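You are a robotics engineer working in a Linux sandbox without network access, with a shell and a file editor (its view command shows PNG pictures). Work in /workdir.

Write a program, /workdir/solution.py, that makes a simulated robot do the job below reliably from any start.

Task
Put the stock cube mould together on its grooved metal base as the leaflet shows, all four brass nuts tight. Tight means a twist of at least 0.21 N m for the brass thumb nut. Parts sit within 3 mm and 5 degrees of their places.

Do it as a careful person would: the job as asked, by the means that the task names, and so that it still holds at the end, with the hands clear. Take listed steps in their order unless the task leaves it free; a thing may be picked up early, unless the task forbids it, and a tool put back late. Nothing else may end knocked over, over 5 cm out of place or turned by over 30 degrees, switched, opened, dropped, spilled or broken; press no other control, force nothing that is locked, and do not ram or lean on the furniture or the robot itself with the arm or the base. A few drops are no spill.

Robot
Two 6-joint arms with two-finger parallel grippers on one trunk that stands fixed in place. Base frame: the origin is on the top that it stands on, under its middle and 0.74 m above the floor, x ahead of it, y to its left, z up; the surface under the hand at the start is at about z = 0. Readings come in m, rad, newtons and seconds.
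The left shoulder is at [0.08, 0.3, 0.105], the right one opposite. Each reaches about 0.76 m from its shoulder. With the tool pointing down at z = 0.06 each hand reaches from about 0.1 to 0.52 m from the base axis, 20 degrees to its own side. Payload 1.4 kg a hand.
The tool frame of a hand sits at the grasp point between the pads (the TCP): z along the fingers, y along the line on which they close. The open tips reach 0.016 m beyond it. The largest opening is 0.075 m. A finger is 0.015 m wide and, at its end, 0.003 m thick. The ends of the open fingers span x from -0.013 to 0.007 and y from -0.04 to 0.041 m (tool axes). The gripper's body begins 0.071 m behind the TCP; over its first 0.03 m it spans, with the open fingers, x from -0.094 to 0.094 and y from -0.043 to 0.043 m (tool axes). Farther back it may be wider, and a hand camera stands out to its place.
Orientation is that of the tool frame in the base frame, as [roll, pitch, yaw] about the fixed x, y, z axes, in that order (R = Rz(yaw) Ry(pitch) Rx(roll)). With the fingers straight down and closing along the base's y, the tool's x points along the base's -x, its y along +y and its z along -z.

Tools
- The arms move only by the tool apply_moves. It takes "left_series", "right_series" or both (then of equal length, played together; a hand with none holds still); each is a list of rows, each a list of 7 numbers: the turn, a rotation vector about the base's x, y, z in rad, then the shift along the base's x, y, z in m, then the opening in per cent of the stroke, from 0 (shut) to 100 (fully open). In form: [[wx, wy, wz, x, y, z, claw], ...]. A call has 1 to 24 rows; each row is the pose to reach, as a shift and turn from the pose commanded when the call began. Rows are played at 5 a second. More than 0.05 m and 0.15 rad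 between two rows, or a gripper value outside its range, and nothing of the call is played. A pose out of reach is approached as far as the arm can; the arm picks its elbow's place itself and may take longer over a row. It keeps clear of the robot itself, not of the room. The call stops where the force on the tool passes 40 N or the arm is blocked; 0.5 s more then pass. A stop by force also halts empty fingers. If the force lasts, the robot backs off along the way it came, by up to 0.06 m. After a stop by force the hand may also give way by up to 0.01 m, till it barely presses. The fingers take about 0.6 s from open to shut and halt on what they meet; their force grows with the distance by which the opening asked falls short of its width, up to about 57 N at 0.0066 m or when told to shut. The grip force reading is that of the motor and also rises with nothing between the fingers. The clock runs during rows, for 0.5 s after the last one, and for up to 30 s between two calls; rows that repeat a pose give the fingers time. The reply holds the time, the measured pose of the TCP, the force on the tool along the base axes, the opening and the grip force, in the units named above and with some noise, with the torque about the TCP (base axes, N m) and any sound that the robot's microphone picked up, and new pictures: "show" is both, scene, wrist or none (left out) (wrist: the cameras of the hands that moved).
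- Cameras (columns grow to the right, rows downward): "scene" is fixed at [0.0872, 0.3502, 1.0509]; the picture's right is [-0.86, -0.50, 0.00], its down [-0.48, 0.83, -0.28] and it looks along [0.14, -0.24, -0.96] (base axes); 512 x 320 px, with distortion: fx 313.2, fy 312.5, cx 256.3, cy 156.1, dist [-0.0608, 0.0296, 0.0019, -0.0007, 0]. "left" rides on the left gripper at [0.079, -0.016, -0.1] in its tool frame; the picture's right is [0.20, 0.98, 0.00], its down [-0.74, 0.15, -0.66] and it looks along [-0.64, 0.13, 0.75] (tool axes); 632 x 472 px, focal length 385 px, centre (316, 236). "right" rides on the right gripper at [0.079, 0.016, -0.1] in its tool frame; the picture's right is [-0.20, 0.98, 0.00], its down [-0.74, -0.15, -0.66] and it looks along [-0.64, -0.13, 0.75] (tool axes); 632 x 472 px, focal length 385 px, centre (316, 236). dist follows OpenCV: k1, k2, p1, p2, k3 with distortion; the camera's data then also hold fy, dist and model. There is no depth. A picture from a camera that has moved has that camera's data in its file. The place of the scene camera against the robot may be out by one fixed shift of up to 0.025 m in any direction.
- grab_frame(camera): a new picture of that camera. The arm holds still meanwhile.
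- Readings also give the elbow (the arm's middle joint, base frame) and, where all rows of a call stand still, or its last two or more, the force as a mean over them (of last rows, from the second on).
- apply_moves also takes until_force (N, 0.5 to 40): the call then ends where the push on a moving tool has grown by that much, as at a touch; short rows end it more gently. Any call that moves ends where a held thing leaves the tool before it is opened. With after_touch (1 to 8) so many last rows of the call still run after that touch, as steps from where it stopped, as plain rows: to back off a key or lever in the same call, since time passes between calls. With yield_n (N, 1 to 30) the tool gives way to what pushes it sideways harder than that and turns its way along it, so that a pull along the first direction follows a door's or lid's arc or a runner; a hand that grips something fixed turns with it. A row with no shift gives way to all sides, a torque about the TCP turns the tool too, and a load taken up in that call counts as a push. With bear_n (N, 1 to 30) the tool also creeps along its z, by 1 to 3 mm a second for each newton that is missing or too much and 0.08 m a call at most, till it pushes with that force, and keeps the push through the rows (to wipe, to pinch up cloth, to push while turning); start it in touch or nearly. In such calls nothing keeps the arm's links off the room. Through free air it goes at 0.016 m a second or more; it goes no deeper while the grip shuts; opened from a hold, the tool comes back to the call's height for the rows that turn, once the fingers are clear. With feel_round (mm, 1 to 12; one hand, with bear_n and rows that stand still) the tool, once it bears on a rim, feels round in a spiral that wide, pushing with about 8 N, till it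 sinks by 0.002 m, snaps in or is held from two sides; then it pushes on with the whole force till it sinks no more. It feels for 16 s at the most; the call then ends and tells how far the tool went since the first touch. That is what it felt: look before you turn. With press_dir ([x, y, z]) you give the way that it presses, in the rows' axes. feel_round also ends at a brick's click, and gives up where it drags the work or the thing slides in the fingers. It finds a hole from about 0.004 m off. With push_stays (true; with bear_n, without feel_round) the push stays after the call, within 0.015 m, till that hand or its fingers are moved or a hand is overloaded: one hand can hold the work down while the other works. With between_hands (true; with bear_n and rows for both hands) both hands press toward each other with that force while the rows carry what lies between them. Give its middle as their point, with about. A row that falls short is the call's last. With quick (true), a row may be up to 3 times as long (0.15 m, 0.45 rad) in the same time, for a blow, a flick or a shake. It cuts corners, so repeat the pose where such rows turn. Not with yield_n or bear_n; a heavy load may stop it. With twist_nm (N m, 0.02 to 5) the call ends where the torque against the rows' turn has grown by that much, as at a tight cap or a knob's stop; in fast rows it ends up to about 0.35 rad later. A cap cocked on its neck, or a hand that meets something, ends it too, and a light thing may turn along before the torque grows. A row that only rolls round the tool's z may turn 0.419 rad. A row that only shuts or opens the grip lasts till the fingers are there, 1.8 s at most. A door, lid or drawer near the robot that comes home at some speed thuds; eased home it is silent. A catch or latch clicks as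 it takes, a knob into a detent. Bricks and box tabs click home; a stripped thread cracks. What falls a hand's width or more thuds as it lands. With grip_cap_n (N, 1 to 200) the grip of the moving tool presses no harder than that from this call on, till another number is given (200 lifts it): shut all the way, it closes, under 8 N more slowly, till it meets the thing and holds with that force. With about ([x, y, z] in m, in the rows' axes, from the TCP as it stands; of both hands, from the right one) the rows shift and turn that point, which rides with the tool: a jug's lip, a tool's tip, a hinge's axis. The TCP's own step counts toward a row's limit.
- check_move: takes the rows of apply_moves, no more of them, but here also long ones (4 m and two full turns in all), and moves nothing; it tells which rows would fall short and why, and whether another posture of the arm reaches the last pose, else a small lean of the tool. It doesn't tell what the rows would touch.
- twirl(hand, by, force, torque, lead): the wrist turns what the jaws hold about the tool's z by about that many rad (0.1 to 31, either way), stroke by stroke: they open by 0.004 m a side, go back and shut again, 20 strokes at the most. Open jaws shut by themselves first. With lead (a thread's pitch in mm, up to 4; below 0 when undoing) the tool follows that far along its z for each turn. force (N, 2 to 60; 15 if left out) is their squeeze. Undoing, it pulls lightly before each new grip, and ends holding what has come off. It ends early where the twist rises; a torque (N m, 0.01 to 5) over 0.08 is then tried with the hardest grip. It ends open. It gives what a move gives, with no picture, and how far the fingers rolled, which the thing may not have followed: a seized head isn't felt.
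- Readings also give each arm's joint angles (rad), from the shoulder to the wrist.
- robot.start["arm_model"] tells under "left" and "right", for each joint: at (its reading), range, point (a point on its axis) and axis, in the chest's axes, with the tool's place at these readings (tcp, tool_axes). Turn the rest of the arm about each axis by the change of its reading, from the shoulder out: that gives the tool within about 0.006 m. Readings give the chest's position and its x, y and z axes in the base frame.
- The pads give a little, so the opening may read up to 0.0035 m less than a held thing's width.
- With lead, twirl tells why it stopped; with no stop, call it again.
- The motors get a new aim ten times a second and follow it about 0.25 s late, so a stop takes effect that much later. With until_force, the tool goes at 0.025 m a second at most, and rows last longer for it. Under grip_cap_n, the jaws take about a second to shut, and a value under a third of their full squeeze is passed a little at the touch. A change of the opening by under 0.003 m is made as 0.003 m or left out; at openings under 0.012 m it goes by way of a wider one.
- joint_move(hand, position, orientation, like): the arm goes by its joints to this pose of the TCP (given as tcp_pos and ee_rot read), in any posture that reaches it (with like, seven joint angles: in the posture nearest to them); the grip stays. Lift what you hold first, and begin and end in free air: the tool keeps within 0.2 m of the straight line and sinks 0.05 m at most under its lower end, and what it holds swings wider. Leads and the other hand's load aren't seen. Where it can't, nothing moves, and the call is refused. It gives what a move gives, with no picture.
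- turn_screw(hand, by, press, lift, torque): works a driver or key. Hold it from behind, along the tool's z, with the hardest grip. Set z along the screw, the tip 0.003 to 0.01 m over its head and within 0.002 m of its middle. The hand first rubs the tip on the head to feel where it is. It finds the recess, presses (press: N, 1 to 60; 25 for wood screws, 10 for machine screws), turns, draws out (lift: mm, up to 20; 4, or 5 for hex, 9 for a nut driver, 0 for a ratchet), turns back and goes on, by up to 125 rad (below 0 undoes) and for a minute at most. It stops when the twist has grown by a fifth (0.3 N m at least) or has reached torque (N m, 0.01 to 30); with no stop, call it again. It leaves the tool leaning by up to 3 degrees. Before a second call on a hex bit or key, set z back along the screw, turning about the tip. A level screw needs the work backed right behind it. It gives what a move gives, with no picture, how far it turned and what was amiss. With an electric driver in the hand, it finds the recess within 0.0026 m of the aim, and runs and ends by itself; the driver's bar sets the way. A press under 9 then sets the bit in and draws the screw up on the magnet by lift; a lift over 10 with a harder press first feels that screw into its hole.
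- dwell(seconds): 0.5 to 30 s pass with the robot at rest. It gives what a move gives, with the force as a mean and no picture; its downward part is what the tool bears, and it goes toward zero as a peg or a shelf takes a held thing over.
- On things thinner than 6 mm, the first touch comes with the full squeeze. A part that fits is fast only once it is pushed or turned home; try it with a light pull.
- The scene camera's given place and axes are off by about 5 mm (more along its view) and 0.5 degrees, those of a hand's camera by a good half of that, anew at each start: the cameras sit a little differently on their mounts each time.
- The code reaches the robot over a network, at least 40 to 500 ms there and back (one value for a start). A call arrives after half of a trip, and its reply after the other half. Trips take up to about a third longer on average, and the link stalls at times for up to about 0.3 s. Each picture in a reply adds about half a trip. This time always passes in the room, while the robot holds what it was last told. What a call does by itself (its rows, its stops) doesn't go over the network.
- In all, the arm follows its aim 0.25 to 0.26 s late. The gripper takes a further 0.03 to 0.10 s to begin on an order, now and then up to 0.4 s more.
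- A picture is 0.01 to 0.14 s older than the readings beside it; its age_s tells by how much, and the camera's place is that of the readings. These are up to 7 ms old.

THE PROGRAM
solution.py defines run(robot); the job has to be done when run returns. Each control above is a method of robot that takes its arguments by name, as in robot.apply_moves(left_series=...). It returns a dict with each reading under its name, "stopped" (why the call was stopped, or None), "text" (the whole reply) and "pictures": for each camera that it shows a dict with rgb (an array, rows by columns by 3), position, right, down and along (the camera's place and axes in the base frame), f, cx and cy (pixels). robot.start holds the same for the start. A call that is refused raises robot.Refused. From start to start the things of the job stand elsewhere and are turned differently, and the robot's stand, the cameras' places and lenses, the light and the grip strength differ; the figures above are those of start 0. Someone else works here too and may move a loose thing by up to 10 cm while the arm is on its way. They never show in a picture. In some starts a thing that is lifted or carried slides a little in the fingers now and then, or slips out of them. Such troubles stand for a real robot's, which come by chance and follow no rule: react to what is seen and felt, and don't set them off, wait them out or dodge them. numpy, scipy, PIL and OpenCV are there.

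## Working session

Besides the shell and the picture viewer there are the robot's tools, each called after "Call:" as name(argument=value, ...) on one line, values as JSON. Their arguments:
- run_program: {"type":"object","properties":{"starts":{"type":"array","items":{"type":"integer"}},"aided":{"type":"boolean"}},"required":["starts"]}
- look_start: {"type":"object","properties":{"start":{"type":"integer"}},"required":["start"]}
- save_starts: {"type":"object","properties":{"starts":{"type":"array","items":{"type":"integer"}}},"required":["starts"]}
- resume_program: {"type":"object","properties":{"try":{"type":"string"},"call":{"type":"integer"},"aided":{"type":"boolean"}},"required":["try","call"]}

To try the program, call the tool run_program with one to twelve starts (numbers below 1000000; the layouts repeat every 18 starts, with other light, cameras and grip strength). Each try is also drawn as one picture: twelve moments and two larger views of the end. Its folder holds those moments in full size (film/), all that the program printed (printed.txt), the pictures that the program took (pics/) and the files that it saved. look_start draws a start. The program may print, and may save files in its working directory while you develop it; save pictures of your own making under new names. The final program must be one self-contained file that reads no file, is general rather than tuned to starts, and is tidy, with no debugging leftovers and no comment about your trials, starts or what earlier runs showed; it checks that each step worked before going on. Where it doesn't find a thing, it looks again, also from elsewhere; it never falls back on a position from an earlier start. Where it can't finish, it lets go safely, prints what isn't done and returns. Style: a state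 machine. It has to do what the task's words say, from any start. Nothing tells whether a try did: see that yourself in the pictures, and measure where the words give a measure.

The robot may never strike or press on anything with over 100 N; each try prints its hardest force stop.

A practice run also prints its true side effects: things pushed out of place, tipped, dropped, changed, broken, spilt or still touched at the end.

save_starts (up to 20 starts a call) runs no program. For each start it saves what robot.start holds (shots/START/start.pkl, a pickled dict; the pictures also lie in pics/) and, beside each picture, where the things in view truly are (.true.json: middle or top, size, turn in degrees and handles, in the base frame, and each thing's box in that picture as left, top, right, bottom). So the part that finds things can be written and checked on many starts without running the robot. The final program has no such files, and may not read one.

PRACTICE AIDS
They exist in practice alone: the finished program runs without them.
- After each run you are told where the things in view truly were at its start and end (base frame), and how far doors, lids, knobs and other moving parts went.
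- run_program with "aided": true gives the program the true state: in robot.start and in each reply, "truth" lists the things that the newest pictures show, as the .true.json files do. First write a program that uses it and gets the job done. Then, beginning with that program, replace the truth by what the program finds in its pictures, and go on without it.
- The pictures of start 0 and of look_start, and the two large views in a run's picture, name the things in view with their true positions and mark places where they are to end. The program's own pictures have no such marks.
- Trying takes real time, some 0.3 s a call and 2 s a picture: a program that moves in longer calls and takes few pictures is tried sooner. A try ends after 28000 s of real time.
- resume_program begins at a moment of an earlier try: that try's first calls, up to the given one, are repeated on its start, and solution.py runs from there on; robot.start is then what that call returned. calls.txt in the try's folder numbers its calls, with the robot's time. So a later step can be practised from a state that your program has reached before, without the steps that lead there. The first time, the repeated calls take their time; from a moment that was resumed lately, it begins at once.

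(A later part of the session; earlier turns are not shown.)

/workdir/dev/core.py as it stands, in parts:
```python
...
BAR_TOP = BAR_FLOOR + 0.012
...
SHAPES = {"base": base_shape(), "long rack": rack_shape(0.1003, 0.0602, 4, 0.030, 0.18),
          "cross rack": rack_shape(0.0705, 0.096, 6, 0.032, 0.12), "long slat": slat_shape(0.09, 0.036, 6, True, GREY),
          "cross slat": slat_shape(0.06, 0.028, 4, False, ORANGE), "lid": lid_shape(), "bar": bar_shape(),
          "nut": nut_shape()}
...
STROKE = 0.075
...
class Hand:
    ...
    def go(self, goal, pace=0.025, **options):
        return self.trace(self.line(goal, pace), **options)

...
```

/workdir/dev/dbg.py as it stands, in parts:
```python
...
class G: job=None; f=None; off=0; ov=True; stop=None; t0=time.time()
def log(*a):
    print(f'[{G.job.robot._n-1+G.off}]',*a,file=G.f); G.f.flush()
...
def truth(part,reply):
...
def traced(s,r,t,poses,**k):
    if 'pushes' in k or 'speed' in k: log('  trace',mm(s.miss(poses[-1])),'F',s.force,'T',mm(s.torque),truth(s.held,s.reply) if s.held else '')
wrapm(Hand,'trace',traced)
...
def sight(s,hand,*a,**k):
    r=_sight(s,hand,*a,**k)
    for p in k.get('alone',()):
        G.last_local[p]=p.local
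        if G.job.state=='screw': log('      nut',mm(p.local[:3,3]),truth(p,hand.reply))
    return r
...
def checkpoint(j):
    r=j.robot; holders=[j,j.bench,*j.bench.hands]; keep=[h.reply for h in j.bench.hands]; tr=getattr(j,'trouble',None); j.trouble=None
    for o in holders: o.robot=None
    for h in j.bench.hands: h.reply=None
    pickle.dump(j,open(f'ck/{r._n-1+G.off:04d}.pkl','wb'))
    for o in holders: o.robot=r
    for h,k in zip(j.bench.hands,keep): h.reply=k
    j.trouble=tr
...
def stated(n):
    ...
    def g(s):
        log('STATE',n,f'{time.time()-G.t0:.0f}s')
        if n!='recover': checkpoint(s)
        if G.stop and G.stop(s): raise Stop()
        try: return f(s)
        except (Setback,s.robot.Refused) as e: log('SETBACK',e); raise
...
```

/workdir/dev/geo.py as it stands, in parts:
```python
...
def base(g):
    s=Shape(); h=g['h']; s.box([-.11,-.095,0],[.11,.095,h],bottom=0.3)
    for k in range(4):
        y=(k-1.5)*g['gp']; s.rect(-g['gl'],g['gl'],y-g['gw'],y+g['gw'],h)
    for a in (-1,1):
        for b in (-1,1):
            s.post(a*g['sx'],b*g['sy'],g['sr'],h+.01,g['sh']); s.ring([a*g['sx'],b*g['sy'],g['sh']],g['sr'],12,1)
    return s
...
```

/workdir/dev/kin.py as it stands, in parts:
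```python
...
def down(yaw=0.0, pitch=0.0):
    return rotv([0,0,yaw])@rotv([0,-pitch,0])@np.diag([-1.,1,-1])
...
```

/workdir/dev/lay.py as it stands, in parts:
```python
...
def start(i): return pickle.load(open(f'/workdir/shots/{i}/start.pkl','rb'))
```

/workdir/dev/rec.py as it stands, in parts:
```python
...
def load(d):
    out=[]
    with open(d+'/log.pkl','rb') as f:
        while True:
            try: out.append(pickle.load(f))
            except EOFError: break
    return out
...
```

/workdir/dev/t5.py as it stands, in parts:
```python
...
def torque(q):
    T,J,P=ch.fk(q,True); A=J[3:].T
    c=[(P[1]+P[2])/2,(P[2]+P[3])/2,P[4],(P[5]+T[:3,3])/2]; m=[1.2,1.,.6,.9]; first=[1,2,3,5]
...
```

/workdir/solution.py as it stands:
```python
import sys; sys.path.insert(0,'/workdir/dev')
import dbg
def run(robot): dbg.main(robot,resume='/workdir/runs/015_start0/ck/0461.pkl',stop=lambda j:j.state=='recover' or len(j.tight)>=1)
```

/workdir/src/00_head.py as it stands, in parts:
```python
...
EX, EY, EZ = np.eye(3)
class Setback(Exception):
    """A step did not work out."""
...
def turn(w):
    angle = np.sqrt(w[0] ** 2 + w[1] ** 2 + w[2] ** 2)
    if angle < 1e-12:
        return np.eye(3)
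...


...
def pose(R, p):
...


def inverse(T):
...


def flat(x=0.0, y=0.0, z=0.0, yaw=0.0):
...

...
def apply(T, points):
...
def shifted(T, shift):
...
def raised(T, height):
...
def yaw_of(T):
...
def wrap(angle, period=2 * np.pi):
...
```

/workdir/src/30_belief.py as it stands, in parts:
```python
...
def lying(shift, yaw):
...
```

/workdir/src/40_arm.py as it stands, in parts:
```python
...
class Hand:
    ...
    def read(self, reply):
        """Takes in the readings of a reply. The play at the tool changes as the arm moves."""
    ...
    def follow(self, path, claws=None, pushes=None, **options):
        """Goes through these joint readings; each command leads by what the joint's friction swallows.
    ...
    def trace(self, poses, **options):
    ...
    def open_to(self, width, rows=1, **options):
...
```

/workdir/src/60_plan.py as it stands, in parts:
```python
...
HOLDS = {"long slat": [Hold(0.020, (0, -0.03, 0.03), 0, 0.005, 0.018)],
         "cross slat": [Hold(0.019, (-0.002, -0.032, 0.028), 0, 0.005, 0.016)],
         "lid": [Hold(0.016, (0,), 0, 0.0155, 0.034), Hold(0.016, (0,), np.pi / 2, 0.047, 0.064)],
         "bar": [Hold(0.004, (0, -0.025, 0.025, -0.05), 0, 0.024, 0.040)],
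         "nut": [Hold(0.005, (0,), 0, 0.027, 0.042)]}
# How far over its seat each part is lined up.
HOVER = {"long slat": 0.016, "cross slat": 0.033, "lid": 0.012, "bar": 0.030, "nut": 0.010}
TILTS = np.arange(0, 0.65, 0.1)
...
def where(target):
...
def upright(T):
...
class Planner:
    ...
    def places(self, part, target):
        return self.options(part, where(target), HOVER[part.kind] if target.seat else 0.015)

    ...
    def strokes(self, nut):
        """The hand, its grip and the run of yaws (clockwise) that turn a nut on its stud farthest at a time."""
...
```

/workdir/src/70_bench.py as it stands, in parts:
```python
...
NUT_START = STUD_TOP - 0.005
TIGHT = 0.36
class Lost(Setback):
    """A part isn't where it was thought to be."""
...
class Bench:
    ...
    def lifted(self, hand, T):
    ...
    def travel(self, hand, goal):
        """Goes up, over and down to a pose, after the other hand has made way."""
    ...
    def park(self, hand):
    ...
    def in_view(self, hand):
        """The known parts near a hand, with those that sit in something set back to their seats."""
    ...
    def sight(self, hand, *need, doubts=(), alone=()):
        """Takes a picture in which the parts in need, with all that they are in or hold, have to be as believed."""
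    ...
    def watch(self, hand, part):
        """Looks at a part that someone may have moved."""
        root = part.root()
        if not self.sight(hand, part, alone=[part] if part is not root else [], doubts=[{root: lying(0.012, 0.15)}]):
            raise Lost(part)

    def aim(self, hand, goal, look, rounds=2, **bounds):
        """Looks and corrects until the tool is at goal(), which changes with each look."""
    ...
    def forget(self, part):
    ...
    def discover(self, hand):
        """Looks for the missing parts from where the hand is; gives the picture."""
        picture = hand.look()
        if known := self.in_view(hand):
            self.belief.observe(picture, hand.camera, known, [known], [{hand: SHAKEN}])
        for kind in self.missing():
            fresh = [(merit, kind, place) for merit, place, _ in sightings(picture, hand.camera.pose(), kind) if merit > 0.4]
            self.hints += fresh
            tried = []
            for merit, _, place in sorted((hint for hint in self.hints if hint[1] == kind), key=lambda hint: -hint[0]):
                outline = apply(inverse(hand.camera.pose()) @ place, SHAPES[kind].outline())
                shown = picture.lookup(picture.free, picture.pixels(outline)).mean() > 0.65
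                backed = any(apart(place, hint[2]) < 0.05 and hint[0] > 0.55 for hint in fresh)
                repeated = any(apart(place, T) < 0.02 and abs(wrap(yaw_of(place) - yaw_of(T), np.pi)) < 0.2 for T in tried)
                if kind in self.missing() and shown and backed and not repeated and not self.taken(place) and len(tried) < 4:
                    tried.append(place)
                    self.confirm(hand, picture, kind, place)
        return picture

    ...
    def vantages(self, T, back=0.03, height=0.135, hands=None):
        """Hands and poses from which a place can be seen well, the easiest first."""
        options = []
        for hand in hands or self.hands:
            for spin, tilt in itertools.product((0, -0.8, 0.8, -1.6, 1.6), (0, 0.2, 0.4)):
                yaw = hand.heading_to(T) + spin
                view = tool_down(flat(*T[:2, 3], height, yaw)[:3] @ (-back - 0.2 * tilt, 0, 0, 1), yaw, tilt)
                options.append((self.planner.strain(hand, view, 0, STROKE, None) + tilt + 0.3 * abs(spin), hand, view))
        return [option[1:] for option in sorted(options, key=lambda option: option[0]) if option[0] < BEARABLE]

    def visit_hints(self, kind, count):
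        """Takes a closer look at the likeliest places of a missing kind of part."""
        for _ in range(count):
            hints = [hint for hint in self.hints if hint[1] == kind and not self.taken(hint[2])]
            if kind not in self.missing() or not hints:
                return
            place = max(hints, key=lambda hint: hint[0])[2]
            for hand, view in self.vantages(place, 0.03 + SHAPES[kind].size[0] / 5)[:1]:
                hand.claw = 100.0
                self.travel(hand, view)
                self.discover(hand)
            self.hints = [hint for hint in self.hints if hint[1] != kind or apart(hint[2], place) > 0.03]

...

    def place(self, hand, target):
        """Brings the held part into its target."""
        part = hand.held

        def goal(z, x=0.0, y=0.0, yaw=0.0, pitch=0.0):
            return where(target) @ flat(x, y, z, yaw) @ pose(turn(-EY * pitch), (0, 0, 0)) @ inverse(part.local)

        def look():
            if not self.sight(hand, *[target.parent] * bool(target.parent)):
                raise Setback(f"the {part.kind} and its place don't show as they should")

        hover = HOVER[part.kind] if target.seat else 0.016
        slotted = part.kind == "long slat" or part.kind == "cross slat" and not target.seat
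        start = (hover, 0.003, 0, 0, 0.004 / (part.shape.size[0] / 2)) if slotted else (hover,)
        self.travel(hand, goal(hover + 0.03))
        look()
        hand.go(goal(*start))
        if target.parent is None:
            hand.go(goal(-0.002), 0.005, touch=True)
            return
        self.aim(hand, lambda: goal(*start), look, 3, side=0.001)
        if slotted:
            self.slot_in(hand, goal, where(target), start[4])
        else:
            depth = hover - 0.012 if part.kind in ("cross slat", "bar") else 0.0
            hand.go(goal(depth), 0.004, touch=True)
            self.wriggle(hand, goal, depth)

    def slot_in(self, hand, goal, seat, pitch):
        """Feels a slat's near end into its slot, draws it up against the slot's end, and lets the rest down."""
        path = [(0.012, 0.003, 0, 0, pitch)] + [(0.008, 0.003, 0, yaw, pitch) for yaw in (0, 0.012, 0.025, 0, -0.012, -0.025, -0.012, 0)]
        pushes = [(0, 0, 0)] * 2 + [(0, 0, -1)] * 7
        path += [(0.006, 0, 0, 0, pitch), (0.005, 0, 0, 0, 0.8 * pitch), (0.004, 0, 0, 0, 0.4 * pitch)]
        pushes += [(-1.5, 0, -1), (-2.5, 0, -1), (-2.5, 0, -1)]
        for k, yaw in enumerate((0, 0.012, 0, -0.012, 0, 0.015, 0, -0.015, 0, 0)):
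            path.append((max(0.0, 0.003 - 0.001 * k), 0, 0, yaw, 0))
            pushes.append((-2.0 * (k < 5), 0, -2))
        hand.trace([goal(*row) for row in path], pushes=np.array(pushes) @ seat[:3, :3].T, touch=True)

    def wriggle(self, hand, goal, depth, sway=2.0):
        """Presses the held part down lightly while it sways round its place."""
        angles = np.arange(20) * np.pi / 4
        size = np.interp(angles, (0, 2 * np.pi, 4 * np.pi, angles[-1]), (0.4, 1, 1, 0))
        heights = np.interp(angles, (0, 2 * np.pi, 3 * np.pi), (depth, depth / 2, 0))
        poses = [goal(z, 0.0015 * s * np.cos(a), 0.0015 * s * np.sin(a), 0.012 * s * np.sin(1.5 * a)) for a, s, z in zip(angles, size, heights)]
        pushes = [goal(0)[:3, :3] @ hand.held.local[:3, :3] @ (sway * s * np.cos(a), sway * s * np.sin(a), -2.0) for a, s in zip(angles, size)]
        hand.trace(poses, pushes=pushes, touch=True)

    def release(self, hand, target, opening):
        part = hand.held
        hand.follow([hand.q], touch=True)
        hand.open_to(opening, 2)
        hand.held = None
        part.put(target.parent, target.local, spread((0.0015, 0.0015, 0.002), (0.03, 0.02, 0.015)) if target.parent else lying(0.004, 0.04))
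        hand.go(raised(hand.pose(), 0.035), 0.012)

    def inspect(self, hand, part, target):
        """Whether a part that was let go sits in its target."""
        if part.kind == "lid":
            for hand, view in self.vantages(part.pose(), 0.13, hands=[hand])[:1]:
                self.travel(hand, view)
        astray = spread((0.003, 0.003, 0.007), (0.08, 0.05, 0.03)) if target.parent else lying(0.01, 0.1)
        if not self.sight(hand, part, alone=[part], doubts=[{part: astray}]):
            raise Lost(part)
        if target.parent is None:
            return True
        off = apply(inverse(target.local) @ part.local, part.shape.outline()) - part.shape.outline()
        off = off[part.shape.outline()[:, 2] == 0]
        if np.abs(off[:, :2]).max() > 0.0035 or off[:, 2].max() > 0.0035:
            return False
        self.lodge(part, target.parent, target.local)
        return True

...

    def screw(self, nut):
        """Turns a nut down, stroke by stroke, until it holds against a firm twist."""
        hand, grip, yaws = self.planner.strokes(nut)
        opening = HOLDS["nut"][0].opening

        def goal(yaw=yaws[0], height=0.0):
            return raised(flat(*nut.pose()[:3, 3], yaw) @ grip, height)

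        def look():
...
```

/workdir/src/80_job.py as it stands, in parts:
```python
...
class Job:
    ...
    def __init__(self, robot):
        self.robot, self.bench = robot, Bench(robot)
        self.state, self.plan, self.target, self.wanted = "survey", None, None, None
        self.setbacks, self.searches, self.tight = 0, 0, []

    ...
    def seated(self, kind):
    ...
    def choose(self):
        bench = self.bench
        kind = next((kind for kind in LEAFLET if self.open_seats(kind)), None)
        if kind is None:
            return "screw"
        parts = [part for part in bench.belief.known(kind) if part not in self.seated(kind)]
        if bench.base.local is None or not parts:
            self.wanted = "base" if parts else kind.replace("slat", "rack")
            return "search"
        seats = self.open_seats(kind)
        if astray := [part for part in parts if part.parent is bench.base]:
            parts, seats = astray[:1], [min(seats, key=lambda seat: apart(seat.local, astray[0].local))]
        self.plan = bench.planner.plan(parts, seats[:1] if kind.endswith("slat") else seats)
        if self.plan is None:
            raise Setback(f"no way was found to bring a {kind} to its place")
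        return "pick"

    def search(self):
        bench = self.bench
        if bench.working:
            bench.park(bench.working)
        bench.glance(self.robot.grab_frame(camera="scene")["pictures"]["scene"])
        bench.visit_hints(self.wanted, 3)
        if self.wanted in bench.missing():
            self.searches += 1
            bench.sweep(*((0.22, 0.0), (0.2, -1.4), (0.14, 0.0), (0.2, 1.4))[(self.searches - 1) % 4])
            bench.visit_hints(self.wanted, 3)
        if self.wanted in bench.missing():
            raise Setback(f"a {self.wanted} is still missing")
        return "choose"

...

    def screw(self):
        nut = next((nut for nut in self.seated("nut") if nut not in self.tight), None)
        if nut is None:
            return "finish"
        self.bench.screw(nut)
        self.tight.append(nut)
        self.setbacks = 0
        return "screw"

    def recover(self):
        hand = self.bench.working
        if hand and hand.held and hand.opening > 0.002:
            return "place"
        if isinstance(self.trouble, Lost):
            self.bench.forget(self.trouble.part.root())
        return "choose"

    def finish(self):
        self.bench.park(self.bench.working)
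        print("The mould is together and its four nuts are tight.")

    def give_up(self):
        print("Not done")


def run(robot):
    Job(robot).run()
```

```bash
cd /workdir && python3 - <<'E'
import pickle,numpy as np,sys
sys.path.insert(0,'dev')
from rec import load
L=load('runs/015_start0')
m=pickle.load(open('shots/0/start.pkl','rb'))['arm_model']['left']
print(np.round(m['range'],2).tolist())
import collections
c=collections.defaultdict(list)
for n,name,kw,r,dt in L[1:]:
    rows=len(kw.get('left_series') or kw.get('right_series') or [])
    c[(name,bool(r.get('pictures')),min(rows//6,4))].append(dt)
for k,v in sorted(c.items()): print(k,len(v),round(np.mean(v),2),round(sum(v)))
print(L[200][3]['text'][:900])
E
```

```text
[[-2.58, 3.02], [-1.54, 2.06], [0.0, 0.0], [0.03, 3.05], [-1.54, 1.54], [0.03, 3.11], [-2.06, 2.06]]
('apply_moves', False, 0) 214 1.32 283
('apply_moves', False, 1) 6 1.82 11
('apply_moves', False, 2) 18 3.54 64
('apply_moves', False, 3) 23 10.75 247
('apply_moves', False, 4) 19 4.18 80
('apply_moves', True, 0) 150 1.08 162
('grab_frame', True, 0) 1 0.44 0
clock: 390.3
left_tcp_pos: [0.3684, 0.1582, 0.0732]
left_ee_rot: [3.138, 0.082, 3.094]
left_force: [-0.6, -0.1, 0.0]
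left_ft_torque: [-0.03, 0.07, -0.06]
left_opening: 0.004
left_grasp_force: 56.9
left_joint angles: [0.401, 0.36, 0.0, 1.593, 1.114, 1.602, 0.353]
left_elbow: [0.1639, 0.2561, 0.352]
right_tcp_pos: [0.0863, -0.4207, 0.1488]
right_ee_rot: [-3.124, -0.019, 1.808]
right_force: [0.0, 0.3, -1.4]
right_ft_torque: [-0.03, 0.02, -0.03]
right_opening: 0.075
right_grasp_force: 0.0
right_joint angles: [-1.333, -0.377, 0.0, 2.037, 1.501, 1.588, 0.0]
right_elbow: [0.042, -0.225, 0.3511]
left joints allow a turn about the tool's z of: [2.443, -1.745]
chest position: [0.0001, -0.0, 0.105]
chest axes: [[1.0, 0.0, 0.0], [0.0, 1.0, 0.0], [0.0, 0.0, 1.0]]
```

```bash
cd /workdir && python3 - <<'E'
import re
p='src/70_bench.py'; s=open(p).read()
a=s.index('    def place(self, hand, target):'); b=s.index('    def slot_in(')
s=s[:a]+'''    def place(self, hand, target):
        """Brings the held part into its target."""
        part = hand.held

        def goal(z, x=0.0, y=0.0, yaw=0.0, pitch=0.0):
            return where(target) @ flat(x, y, z, yaw) @ pose(turn(-EY * pitch), (0, 0, 0)) @ inverse(part.local)

        def look():
            self.watch(hand, target.parent)

        gates = GATES[part.kind] if target.seat else (0.016,)
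        if part.kind == "lid" and target.seat:
            for spin in (0.9, -0.9):
                self.travel(hand, shifted(goal(0.05), turn(EZ * spin) @ upright(goal(0))[:3, :3] @ (-0.07, 0, 0)))
                look()
        self.travel(hand, goal(gates[0] + 0.03))
        look()
        if target.parent is None:
            hand.go(goal(gates[0]))
            hand.go(goal(-0.002), 0.005, touch=True)
            return
        slotted = part.kind == "long slat" or part.kind == "cross slat" and not target.seat
        lead = (0.003, 0, 0, 0.004 / (part.shape.size[0] / 2)) if slotted else ()
        for attempt in range(3):
            for gate in gates:
                hand.go(goal(gate, *lead), 0.025 if gate == gates[0] else 0.005, touch=gate != gates[0])
                self.aim(hand, lambda: goal(gate, *lead), look, 3, side=0.001)
            if slotted:
                self.slot_in(hand, goal, where(target), lead[3])
            else:
                line = hand.line(goal(0), 0.004)
                hand.trace(line + line[-1:], pushes=[(0, 0, 0)] * len(line) + [(0, 0, -1.5)], touch=True)
                if self.astray(part, target)[1] > 0.0015:
                    self.wriggle(hand, goal, self.astray(part, target)[1], 1.0 + attempt)
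            look()
            if self.astray(part, target)[1] < 0.003:
                return
        raise Setback(f"the {part.kind} doesn't go home")

    @staticmethod
    def astray(part, target):
        """How far a part's underside is off its target at most: sideways, and upward."""
        outline = part.shape.outline()
        outline = outline[outline[:, 2] == 0]
        off = apply(inverse(where(target)) @ part.pose(), outline) - outline
        return np.abs(off[:, :2]).max(), off[:, 2].max()

'''+s[b:]
a=s.index('    def wriggle('); b=s.index('    def release(')
s=s[:a]+'''    def wriggle(self, hand, goal, height, sway):
        """Presses the held part down lightly while it sways round its place."""
        angles = np.arange(20) * np.pi / 4
        size = np.interp(angles, (0, 2 * np.pi, 3.5 * np.pi, angles[-1]), (0.4, 1, 1, 0))
        heights = np.interp(angles, (0, 2.5 * np.pi, angles[-2]), (height, max(0.0, height - 0.003), 0))
        poses = [goal(z, 0.0015 * s * np.cos(a), 0.0015 * s * np.sin(a), 0.012 * s * np.sin(1.5 * a)) for a, s, z in zip(angles, size, heights)]
        pushes = [goal(0)[:3, :3] @ hand.held.local[:3, :3] @ (sway * s * np.cos(a), sway * s * np.sin(a), -1.0) for a, s in zip(angles, size)]
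        hand.trace(poses, pushes=pushes, touch=True)

'''+s[b:]
s=s.replace('''        off = apply(inverse(target.local) @ part.local, part.shape.outline()) - part.shape.outline()
        off = off[part.shape.outline()[:, 2] == 0]
        if np.abs(off[:, :2]).max() > 0.0035 or off[:, 2].max() > 0.0035:
            return False
''','''        if max(self.astray(part, target)) > 0.0035:
            return False
''')
s=s.replace('''        """Looks at a part that someone may have moved."""
        root = part.root()
''','''        """Looks at the held part, if any, and at a part that someone may have moved."""
        if part is None:
            if not self.sight(hand):
                raise Lost(hand.held)
            return
        root = part.root()
''')
s=s.replace('''doubts=[{root: lying(0.012, 0.15)}]):
            raise Lost(part)''','''doubts=[{root: lying(0.012, 0.15)}]):
            raise Lost(part if hand.held is None or self.sight(hand) else hand.held)''')
s=s.replace('''            for hand, view in self.vantages(place, 0.03 + SHAPES[kind].size[0] / 5)[:1]:
                hand.claw = 100.0
''','''            for hand, view in self.vantages(place, 0.03 + SHAPES[kind].size[0] / 5)[:1]:
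''')
s=s.replace("        for hand in hands or self.hands:\n","        for hand in hands or [hand for hand in self.hands if hand.held] or self.hands:\n")
s=s.replace('''        picture = hand.look()
        if known := self.in_view(hand):''','''        if hand.held is None and hand.claw < 100:
            hand.open_to(STROKE, 3)
        picture = hand.look()
        if known := self.in_view(hand):''')
a=s.index('    def screw(self, nut):')
s=s[:a]+'''    def screw(self, nut, tighten):
        """Turns a nut, stroke by stroke: down to just over its bar, or on until it holds against a firm twist."""
        hand, grip, yaws = self.planner.strokes(nut)
        opening = HOLDS["nut"][0].opening

        def goal(yaw=yaws[0], height=0.0):
            return raised(flat(*nut.pose()[:3, 3], yaw) @ grip, height)

        def look():
            if not self.sight(hand, nut, alone=[nut]):
                raise Setback("the nut doesn't show on its stud")
            nut.seat = flat(*nut.seat[:2, 3], np.clip(nut.local[2, 3], BAR_TOP, NUT_START))

        middle = len(yaws) // 2
        hand.claw = 100 * opening / STROKE
        self.travel(hand, goal(yaws[middle], 0.025))
        look()
        hand.go(goal(yaws[middle]))
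        hand.trace([goal(yaw) for yaw in yaws[middle::-3]] + [goal()], speed=3)
        for _ in range(int(70 / np.ptp(yaws))):
            self.aim(hand, goal, look, side=0.0025, height=0.002, lean=0.03, yaw=0.1)
            if not tighten and nut.seat[2, 3] < BAR_TOP + 0.0013:
                return
            hand.open_to(0, 3, grip_cap_n=25)
            if tighten:
                hand.trace([goal(yaw) for yaw in yaws[1:]], touch=True, twist_nm=TIGHT)
            else:
                hand.trace([goal(yaw) for yaw in yaws[::-3][::-1]], speed=3, touch=True)
            twist = hand.torque[2]
            hand.follow([hand.q], touch=True)
            hand.open_to(opening, 2, grip_cap_n=200)
            if twist > TIGHT:
                return
            turned = wrap(yaw_of(hand.pose() @ inverse(grip)) - yaws[middle]) + yaws[middle]
            hand.trace([goal(yaw) for yaw in yaws[yaws > turned][::3][::-1]] or [goal()], speed=3)
        raise Setback("the nut doesn't run down" if not tighten else "the nut doesn't get tight")
'''
open(p,'w').write(s)

p='src/60_plan.py'; s=open(p).read()
s=s.replace('''# How far over its seat each part is lined up.
HOVER = {"long slat": 0.016, "cross slat": 0.033, "lid": 0.012, "bar": 0.030, "nut": 0.010}''','''# The heights over its seat at which each part is lined up.
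GATES = {"long slat": (0.016,), "cross slat": (0.033, 0.018), "lid": (0.012,), "bar": (0.030,), "nut": (0.010,)}''')
s=s.replace('HOVER[part.kind] if','GATES[part.kind][0] if')
open(p,'w').write(s)

p='src/80_job.py'; s=open(p).read()
s=s.replace("self.setbacks, self.searches, self.tight = 0, 0, []","self.setbacks, self.searches, self.down, self.tight = 0, 0, [], []")
s=s.replace('''        bench = self.bench
        kind = next(''','''        bench = self.bench
        if bench.working and bench.working.held:
            self.wanted = "base"
            return "search" if bench.base.local is None else "place"
        kind = next(''')
s=s.replace('''        if bench.working:
            bench.park(bench.working)
        bench.glance''','''        if bench.working and not bench.working.held:
            bench.park(bench.working)
        bench.glance''')
a=s.index('    def screw(self):'); b=s.index('    def finish(self):')
s=s[:a]+'''    def screw(self):
        nut = next((nut for nut in self.seated("nut") if nut not in self.down), None)
        if nut is None:
            return "tighten"
        self.bench.screw(nut, False)
        self.down.append(nut)
        self.setbacks = 0
        return "screw"

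    def tighten(self):
        nut = next((nut for nut in self.down[::-1] if nut not in self.tight), None)
        if nut is None:
            return "finish"
        self.bench.screw(nut, True)
        self.tight.append(nut)
        self.setbacks = 0
        return "tighten"

    def recover(self):
        bench, hand = self.bench, self.bench.working
        if hand.held:
            hand.open_to(0, 3)
            if hand.opening < 0.002:
                print("dropped", hand.held.kind)
                bench.forget(hand.held)
                hand.held = None
                return "give_up"
        elif hand.claw == 0:
            hand.open_to(hand.opening + 0.014, 2, grip_cap_n=200)
        hand.go(bench.lifted(hand, hand.pose()), 0.015)
        if isinstance(self.trouble, Lost) and self.trouble.part is not hand.held:
            bench.forget(self.trouble.part.root())
        return "choose"

'''+s[b:]
s=s.replace('''        print("Not done")''','''        hand = self.bench.working
        if hand:
            hand.look()
            self.bench.park(hand)
            self.robot.grab_frame(camera="scene")
        print("Not done")''')
open(p,'w').write(s)

p='dev/dbg.py'; s=open(p).read()
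s=s.replace("if G.job.state=='screw':","if G.job.state in('screw','tighten'):")
s=s.replace("if 'pushes' in k or 'speed' in k:","if 'pushes' in k or 'speed' in k or 'twist_nm' in k:").replace("truth(s.held,s.reply) if s.held else '')","truth(s.held,s.reply) if s.held else '',r or '')")
s=s.replace("        if n!='recover': checkpoint(s)\n","        if n!='recover': checkpoint(s)\n        if n in('recover','give_up','finish'): log('LAST',[h.reply['text'][-300:] for h in s.bench.hands if h is s.bench.working])\n")
open(p,'w').write(s)
E
grep -n "yaw_of" src/00_head.py; sed -n '/def yaw_of/,/^$/p' src/00_head.py; dev/mk.sh "False"; python3 -c "import sys; sys.path.insert(0,'dev'); import dbg"; cat dev/lay.py
```

```text
87:def yaw_of(T):
def yaw_of(T):
    return np.arctan2(-T[0, 1], T[1, 1])

import json, pickle, numpy as np
from vis import planar
def layout(i):
    th=[]
    for c in ['scene','left','right']:
        for t in json.load(open(f'/workdir/shots/{i}/pics/000_{c}.true.json'))['things']:
            if not any(t['name']==u['name'] and t['centre']==u['centre'] for u in th): th.append(t)
    d={}
    for t in th: d.setdefault(t['name'],[]).append(planar(t['centre'][0],t['centre'][1],np.radians(t['yaw'])))
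    return d
def start(i): return pickle.load(open(f'/workdir/shots/{i}/start.pkl','rb'))
```

Call:
run_program(starts=[0,1,2,3], aided=true)

```text
start 0: the program ran to its end; ended at 829 s after 467 calls; force stops 0; side effects: none; picture: runs/017_start0/film.png
truly, at the start (base frame, m): mould base middle [0.371, 0.114, 0.039], turned -95.0 degrees; long slat middle [0.19, 0.41, 0.025], turned -126.0 degrees; long slat middle [0.214, 0.392, 0.025], turned -126.0 degrees; long slat middle [0.238, 0.375, 0.025], turned -126.0 degrees; long slat middle [0.263, 0.357, 0.025], turned -126.0 degrees; cross slat middle [0.451, 0.484, 0.021], turned 2.0 degrees; cross slat middle [0.452, 0.452, 0.021], turned 2.0 degrees; cross slat middle [0.454, 0.421, 0.021], turned 2.0 degrees; cross slat middle [0.455, 0.389, 0.021], turned 2.0 degrees; cross slat middle [0.456, 0.357, 0.021], turned 2.0 degrees; cross slat middle [0.457, 0.325, 0.021], turned 2.0 degrees; mould lid middle [0.409, -0.16, 0.018], turned -89.0 degrees; clamp bar middle [0.272, -0.346, 0.006], turned -10.0 degrees; clamp bar middle [0.157, -0.202, 0.006], turned -84.0 degrees; brass thumb nut middle [0.508, 0.071, 0.008], turned -82.0 degrees; brass thumb nut middle [0.281, -0.148, 0.008], turned -86.0 degrees
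truly, at the end (base frame, m): mould base middle [0.371, 0.114, 0.039], turned -95.0 degrees; long slat middle [0.326, 0.117, 0.03], turned 85.0 degrees; cross slat middle [0.374, 0.159, 0.034], turned -5.0 degrees; cross slat middle [0.372, 0.129, 0.034], turned -5.0 degrees; cross slat middle [0.369, 0.099, 0.034], turned -5.0 degrees; cross slat middle [0.366, 0.069, 0.034], turned -5.0 degrees; mould lid middle [0.369, 0.112, 0.059], turned -95.0 degrees; clamp bar middle [0.366, 0.054, 0.06], turned -5.0 degrees; clamp bar middle [0.376, 0.174, 0.06], turned -4.0 degrees; brass thumb nut middle [0.508, 0.071, 0.008], turned -82.0 degrees; brass thumb nut middle [0.456, 0.167, 0.081], turned -13.0 degrees; brass thumb nut middle [0.296, 0.181, 0.081], turned 20.0 degrees; brass thumb nut middle [0.286, 0.061, 0.081], turned 163.0 degrees; slat holder middle [0.226, 0.384, 0.008], turned -126.0 degrees; thumb knob middle [0.133, -0.59, 0.023], turned -90.0 degrees; handle post middle [0.193, -0.59, 0.056], turned -90.0 degrees
choose: no way was found to bring a nut to its place
choose: no way was found to bring a nut to its place
choose: no way was found to bring a nut to its place
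choose: no way was found to bring a nut to its place
choose: no way was found to bring a nut to its place
choose: no way was found to bring a nut to its place
choose: no way was found to bring a nut to its place
choose: no way was found to bring a nut to its place
choose: no way was found to bring a nut to its place
Not done

start 1: the program crashed; ended at 799 s after 445 calls; force stops 0; side effects: cm nut2 is still touched; picture: runs/017_start1/film.png
truly, at the start (base frame, m): mould base middle [0.273, 0.11, 0.039], turned -80.0 degrees; long slat middle [0.253, 0.41, 0.025], turned -97.0 degrees; long slat middle [0.283, 0.406, 0.025], turned -97.0 degrees; long slat middle [0.313, 0.402, 0.025], turned -97.0 degrees; long slat middle [0.343, 0.398, 0.025], turned -97.0 degrees; cross slat middle [0.495, 0.466, 0.021], turned -10.0 degrees; cross slat middle [0.49, 0.434, 0.021], turned -10.0 degrees; cross slat middle [0.484, 0.403, 0.021], turned -10.0 degrees; cross slat middle [0.478, 0.372, 0.021], turned -10.0 degrees; cross slat middle [0.472, 0.341, 0.021], turned -10.0 degrees; cross slat middle [0.466, 0.309, 0.021], turned -10.0 degrees; mould lid middle [0.448, -0.138, 0.018], turned -88.0 degrees; clamp bar middle [0.303, -0.173, 0.006], turned -68.0 degrees; clamp bar middle [0.2, -0.197, 0.006], turned 87.0 degrees; brass thumb nut middle [0.151, -0.16, 0.008], turned -172.0 degrees; brass thumb nut middle [0.505, -0.284, 0.008], turned 36.0 degrees
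truly, at the end (base frame, m): mould base middle [0.273, 0.11, 0.039], turned -80.0 degrees; mould lid middle [0.274, 0.113, 0.059], turned -80.0 degrees; clamp bar middle [0.262, 0.17, 0.06], turned 10.0 degrees; clamp bar middle [0.283, 0.051, 0.06], turned 10.0 degrees; brass thumb nut middle [0.205, 0.037, 0.081], turned -166.0 degrees; brass thumb nut middle [0.494, 0.019, 0.008], turned -141.0 degrees; brass thumb nut middle [0.095, 0.435, 0.138], turned 88.0 degrees; brass thumb nut middle [0.505, -0.284, 0.008], turned 36.0 degrees; thumb knob middle [0.133, -0.59, 0.023], turned -90.0 degrees; handle post middle [0.193, -0.59, 0.056], turned -90.0 degrees; peg board middle [0.163, -0.59, 0.015], turned -90.0 degrees; slat holder middle [0.297, 0.404, 0.008], turned -98.0 degrees; sesame oil cruet middle [0.123, -0.672, 0.044], turned -90.0 degrees; pepper shaker middle [0.196, -0.672, 0.038], turned -90.0 degrees; salt shaker middle [0.123, -0.745, 0.038], turned -90.0 degrees; rice vinegar cruet middle [0.196, -0.745, 0.044], turned -90.0 degrees
pick: the bar isn't where it was
place: the base isn't where it was
search: a base is still missing
Traceback (most recent call last):
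  File "solution.py", line 3, in run
    def run(robot): dbg.main(robot,resume=None,stop=lambda j:False)
                    ~~~~~~~~^^^^^^^^^^^^^^^^^^^^^^^^^^^^^^^^^^^^^^^
  File "/workdir/dev/dbg.py", line 93, in main
    try: j.run()
         ~~~~~^^
  File "/workdir/dev/core.py", line 1723, in run
    self.state = getattr(self, self.state)()
                 ~~~~~~~~~~~~~~~~~~~~~~~~~^^
  File "/workdir/dev/dbg.py", line 77, in g
    try: return f(s)
                ~^^^
  File "/workdir/dev/core.py", line 1815, in recover
    if hand.held:
       ^^^^^^^^^
AttributeError: 'NoneType' object has no attribute 'held'

start 2: the program ran to its end; ended at 93 s after 46 calls; force stops 0; side effects: none; picture: runs/017_start2/film.png
truly, at the start (base frame, m): mould base middle [0.382, 0.056, 0.039], turned -89.0 degrees; long slat middle [0.234, 0.298, 0.025], turned -80.0 degrees; long slat middle [0.264, 0.304, 0.025], turned -80.0 degrees; long slat middle [0.293, 0.309, 0.025], turned -80.0 degrees; long slat middle [0.323, 0.314, 0.025], turned -80.0 degrees; cross slat middle [0.476, 0.392, 0.021], turned 5.0 degrees; cross slat middle [0.479, 0.361, 0.021], turned 5.0 degrees; cross slat middle [0.482, 0.329, 0.021], turned 5.0 degrees; cross slat middle [0.484, 0.297, 0.021], turned 5.0 degrees; cross slat middle [0.487, 0.266, 0.021], turned 5.0 degrees; cross slat middle [0.489, 0.234, 0.021], turned 5.0 degrees; mould lid middle [0.444, -0.179, 0.018], turned -92.0 degrees; clamp bar middle [0.346, -0.185, 0.006], turned -90.0 degrees; clamp bar middle [0.305, -0.371, 0.006], turned 3.0 degrees; brass thumb nut middle [0.235, -0.019, 0.008], turned -177.0 degrees; brass thumb nut middle [0.29, -0.096, 0.008], turned -164.0 degrees
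truly, at the end (base frame, m): mould base middle [0.382, 0.056, 0.039], turned -89.0 degrees; long slat middle [0.234, 0.298, 0.025], turned -80.0 degrees; long slat middle [0.264, 0.304, 0.025], turned -80.0 degrees; long slat middle [0.293, 0.309, 0.025], turned -80.0 degrees; long slat middle [0.323, 0.314, 0.025], turned -80.0 degrees; cross slat middle [0.476, 0.392, 0.021], turned 5.0 degrees; cross slat middle [0.479, 0.361, 0.021], turned 5.0 degrees; cross slat middle [0.482, 0.329, 0.021], turned 5.0 degrees; cross slat middle [0.484, 0.297, 0.021], turned 5.0 degrees; cross slat middle [0.487, 0.266, 0.021], turned 5.0 degrees; cross slat middle [0.489, 0.234, 0.021], turned 5.0 degrees; mould lid middle [0.444, -0.179, 0.018], turned -92.0 degrees; clamp bar middle [0.346, -0.185, 0.006], turned -90.0 degrees; clamp bar middle [0.305, -0.371, 0.006], turned 3.0 degrees; brass thumb nut middle [0.235, -0.019, 0.008], turned -177.0 degrees; brass thumb nut middle [0.29, -0.096, 0.008], turned -164.0 degrees
choose: no way was found to bring a long slat to its place
choose: no way was found to bring a long slat to its place
choose: no way was found to bring a long slat to its place
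choose: no way was found to bring a long slat to its place
choose: no way was found to bring a long slat to its place
choose: no way was found to bring a long slat to its place
choose: no way was found to bring a long slat to its place
choose: no way was found to bring a long slat to its place
choose: no way was found to bring a long slat to its place
Not done

start 3: the program ran to its end; ended at 235 s after 116 calls; force stops 0; side effects: cm long3 is still touched; picture: runs/017_start3/film.png
truly, at the start (base frame, m): mould base middle [0.374, 0.001, 0.039], turned 97.0 degrees; long slat middle [0.216, 0.298, 0.025], turned -105.0 degrees; long slat middle [0.245, 0.291, 0.025], turned -105.0 degrees; long slat middle [0.274, 0.283, 0.025], turned -105.0 degrees; long slat middle [0.303, 0.275, 0.025], turned -105.0 degrees; cross slat middle [0.429, 0.376, 0.021], turned 24.0 degrees; cross slat middle [0.442, 0.346, 0.021], turned 24.0 degrees; cross slat middle [0.455, 0.317, 0.021], turned 24.0 degrees; cross slat middle [0.468, 0.288, 0.021], turned 24.0 degrees; cross slat middle [0.48, 0.259, 0.021], turned 24.0 degrees; cross slat middle [0.493, 0.23, 0.021], turned 24.0 degrees; mould lid middle [0.44, -0.253, 0.018], turned -88.0 degrees; clamp bar middle [0.177, 0.07, 0.006], turned -130.0 degrees; clamp bar middle [0.305, -0.466, 0.006], turned 58.0 degrees; brass thumb nut middle [0.028, -0.128, 0.008], turned 74.0 degrees; brass thumb nut middle [0.215, -0.159, 0.008], turned -175.0 degrees
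truly, at the end (base frame, m): mould base middle [0.374, 0.001, 0.039], turned 97.0 degrees; long slat middle [0.274, 0.283, 0.025], turned -105.0 degrees; long slat middle [0.099, 0.442, 0.131], turned -103.0 degrees; cross slat middle [0.429, 0.376, 0.021], turned 24.0 degrees; cross slat middle [0.442, 0.346, 0.021], turned 24.0 degrees; cross slat middle [0.455, 0.317, 0.021], turned 24.0 degrees; cross slat middle [0.468, 0.288, 0.021], turned 24.0 degrees; cross slat middle [0.48, 0.259, 0.021], turned 24.0 degrees; cross slat middle [0.493, 0.23, 0.021], turned 24.0 degrees; mould lid middle [0.44, -0.253, 0.018], turned -88.0 degrees; clamp bar middle [0.177, 0.07, 0.006], turned -130.0 degrees; clamp bar middle [0.305, -0.466, 0.006], turned 58.0 degrees; brass thumb nut middle [0.028, -0.128, 0.008], turned 74.0 degrees; brass thumb nut middle [0.215, -0.159, 0.008], turned -175.0 degrees; brass thumb nut middle [0.175, -0.229, 0.008], turned -100.0 degrees; brass thumb nut middle [0.251, -0.237, 0.008], turned 153.0 degrees
place: the base isn't where it was
place: the base isn't where it was
place: the base isn't where it was
place: the base isn't where it was
place: the base isn't where it was
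place: the base isn't where it was
place: the base isn't where it was
place: the base isn't where it was
place: the base isn't where it was
Not done
```

```bash
cd /workdir; for i in 0 1 2 3; do echo "== $i $(stat -c '%y' runs/017_start$i/solution.py runs/017_start$i/dbg.txt | cut -c12-19 | tr '\n' ' ')"; grep -E "INSPECT|SETBACK" runs/017_start$i/dbg.txt | sed -E 's/TRUTH \[[^]]*\]//; s/ +/ /g' | cut -c1-150 | awk '!/no way/ || !n++' | head -22; grep STATE runs/017_start$i/dbg.txt | tail -1; done
```

```text
== 0 03:49:18 04:06:02 
[57] INSPECT long slat#10 True [-0.2 -0.5 -0. 4.9 -1.8 -0.5] inbase [-0.8 44.1 30. ] yaw 85.0 tilt 0 [0.012, 0.048]
[82] INSPECT long slat#11 True [ 0.2 -0.1 0.3 -2.2 2.3 1.1] inbase [ 0.7 15.1 30. ] yaw 85.0 tilt 0 [0.012, 0.048]
[104] INSPECT long slat#12 True [-0.4 0.4 0.2 -4.1 -2.2 -2.8] inbase [ -0.7 -15.1 30. ] yaw 85.0 tilt 0 [0.012, 0.048]
[126] INSPECT long slat#13 True [-0.2 -0.1 0.2 1.1 0.3 -0.9] inbase [ -0.1 -45.2 30. ] yaw 85.0 tilt 0 [0.012, 0.048]
[154] INSPECT cross slat#14 True [ 0.2 0.7 0.1 1.6 -0.9 4.6] inbase [74.3 -0.5 34. ] yaw -5.0 tilt 0 [0.02, 0.048]
[179] INSPECT cross slat#15 True [ 0.1 0.5 0.4 4.7 -3.3 2.9] inbase [44.3 -1.1 34. ] yaw -5.0 tilt 0 [0.02, 0.048]
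[206] INSPECT cross slat#16 True [-0.2 0.5 0.1 4.9 -1.3 0.4] inbase [14.1 -0.8 34. ] yaw -5.0 tilt 0 [0.02, 0.048]
[231] INSPECT cross slat#17 True [-0.1 -0. 0.2 5.9 -2. 1.9] inbase [-14.9 -1.3 34. ] yaw -5.0 tilt 0 [0.02, 0.048]
[257] INSPECT cross slat#18 True [-0.2 0.5 -0.1 3. 0.5 0.6] inbase [-46.1 -1. 34. ] yaw -5.0 tilt 0 [0.02, 0.048]
[288] INSPECT cross slat#19 True [ 0.1 0.4 0.2 5.4 1.4 -2.6] inbase [-75.2 -0.6 34. ] yaw -5.0 tilt 0 [0.02, 0.048]
[326] INSPECT lid#1 True [-0.1 0.6 -2. 10.3 -3.6 -1.1] inbase [ 2.2 -1.8 59. ] yaw -95.0 tilt 0 [0.041, 0.076]
[356] INSPECT bar#4 True [-0. -0. 0.8 8.4 1.4 6.7] inbase [-60.2 -0.2 60. ] yaw -4.0 tilt 0 [0.054, 0.066]
[382] INSPECT bar#5 True [ 0.1 0.4 -0. 2.7 -2.1 3. ] inbase [60.2 0.2 60. ] yaw -5.0 tilt 0 [0.054, 0.066]
[408] INSPECT nut#6 True [-0.2 -0.3 0.1 2.1 -3.2 -0. ] 
[430] INSPECT nut#7 True [-0.6 -0.1 -0.2 0.9 -5.3 0. ] 
[449] INSPECT nut#8 True [-0.3 -0.2 0. 2.6 -6.1 0. ] inbase [-60.2 80.1 81. ] yaw -13.0 tilt 0 [0.073, 0.089]
[455] SETBACK no way was found to bring a nut to its place
[463] STATE give_up 992s
== 1 03:49:18 04:04:37 
[53] INSPECT long slat#12 True [-0.4 -0. -0.2 -2.6 -0.1 0.4] inbase [-1.2 44.9 30. ] yaw 100.0 tilt 0 [0.012, 0.048]
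[76] INSPECT long slat#13 True [-0.3 0. -0. -3.1 0.3 0.7] inbase [-1.3 15.5 30. ] yaw 100.0 tilt 0 [0.012, 0.048]
[99] INSPECT long slat#11 True [-0.2 0.1 0.2 -4.6 0.2 0.4] inbase [ -0.6 -15.1 30. ] yaw 100.0 tilt 0 [0.012, 0.048]
[122] INSPECT long slat#10 True [-0.1 0.3 0.3 -4.3 0.7 1.2] inbase [ -0.7 -44.5 30. ] yaw 100.0 tilt 0 [0.012, 0.048]
[143] INSPECT cross slat#19 True [-0.1 0.6 -0.4 -0.9 1.1 3.6] inbase [74.1 0.1 34. ] yaw 10.0 tilt 0 [0.02, 0.048]
[167] INSPECT cross slat#18 True [ 0.4 0.5 0.3 2.5 1.1 -0. ] inbase [43.6 -0.6 34. ] yaw 10.0 tilt 0 [0.02, 0.048]
[192] INSPECT cross slat#17 True [-0.2 0.3 -0.4 0.5 1.7 -2. ] inbase [14.1 -0.5 34. ] yaw 10.0 tilt 0 [0.02, 0.048]
[222] INSPECT cross slat#16 True [-0. 0.3 -0.2 -0.2 1.4 -2.7] inbase [-15.5 -1.3 34. ] yaw 10.0 tilt 0 [0.02, 0.048]
[247] INSPECT cross slat#15 True [-0.1 0.2 -0.2 0.1 1.3 0.9] inbase [-45.9 -1. 34. ] yaw 10.0 tilt 0 [0.02, 0.048]
[274] INSPECT cross slat#14 True [ 0.1 0.1 0.2 -1.4 0.4 -2.5] inbase [-75.5 -1.9 34. ] yaw 10.0 tilt 0 [0.02, 0.048]
[306] INSPECT lid#1 True [ 0.5 -0.4 1.1 10.7 4.5 -0.7] inbase [-2.8 1.5 59. ] yaw -80.0 tilt 0 [0.041, 0.076]
[327] INSPECT bar#5 True [-0.4 0.2 0.4 -6.2 9.4 -0.7] inbase [59.8 -0.4 60. ] yaw 10.0 tilt 0 [0.054, 0.066]
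[332] SETBACK the bar isn't where it was
[362] INSPECT bar#4 True [-0.2 -0. 0.5 4. 8.1 0.5] inbase [-61. -0.4 60. ] yaw 10.0 tilt 0 [0.054, 0.066]
[384] INSPECT nut#6 True [-0.2 -0.2 -0.2 3.7 -3.2 -0. ] inbase [ 60.1 -79.6 81. ] yaw -166.0 tilt 0 [0.073, 0.089]
[403] SETBACK the base isn't where it was
[445] SETBACK a base is still missing
[445] STATE recover 918s
== 2 03:49:17 03:50:40 
[34] SETBACK no way was found to bring a long slat to its place
[42] STATE give_up 78s
== 3 03:49:17 03:53:35 
[48] SETBACK the base isn't where it was
[56] SETBACK the base isn't where it was
[64] SETBACK the base isn't where it was
[72] SETBACK the base isn't where it was
[80] SETBACK the base isn't where it was
[88] SETBACK the base isn't where it was
[96] SETBACK the base isn't where it was
[104] SETBACK the base isn't where it was
[112] SETBACK the base isn't where it was
[112] STATE give_up 247s
```

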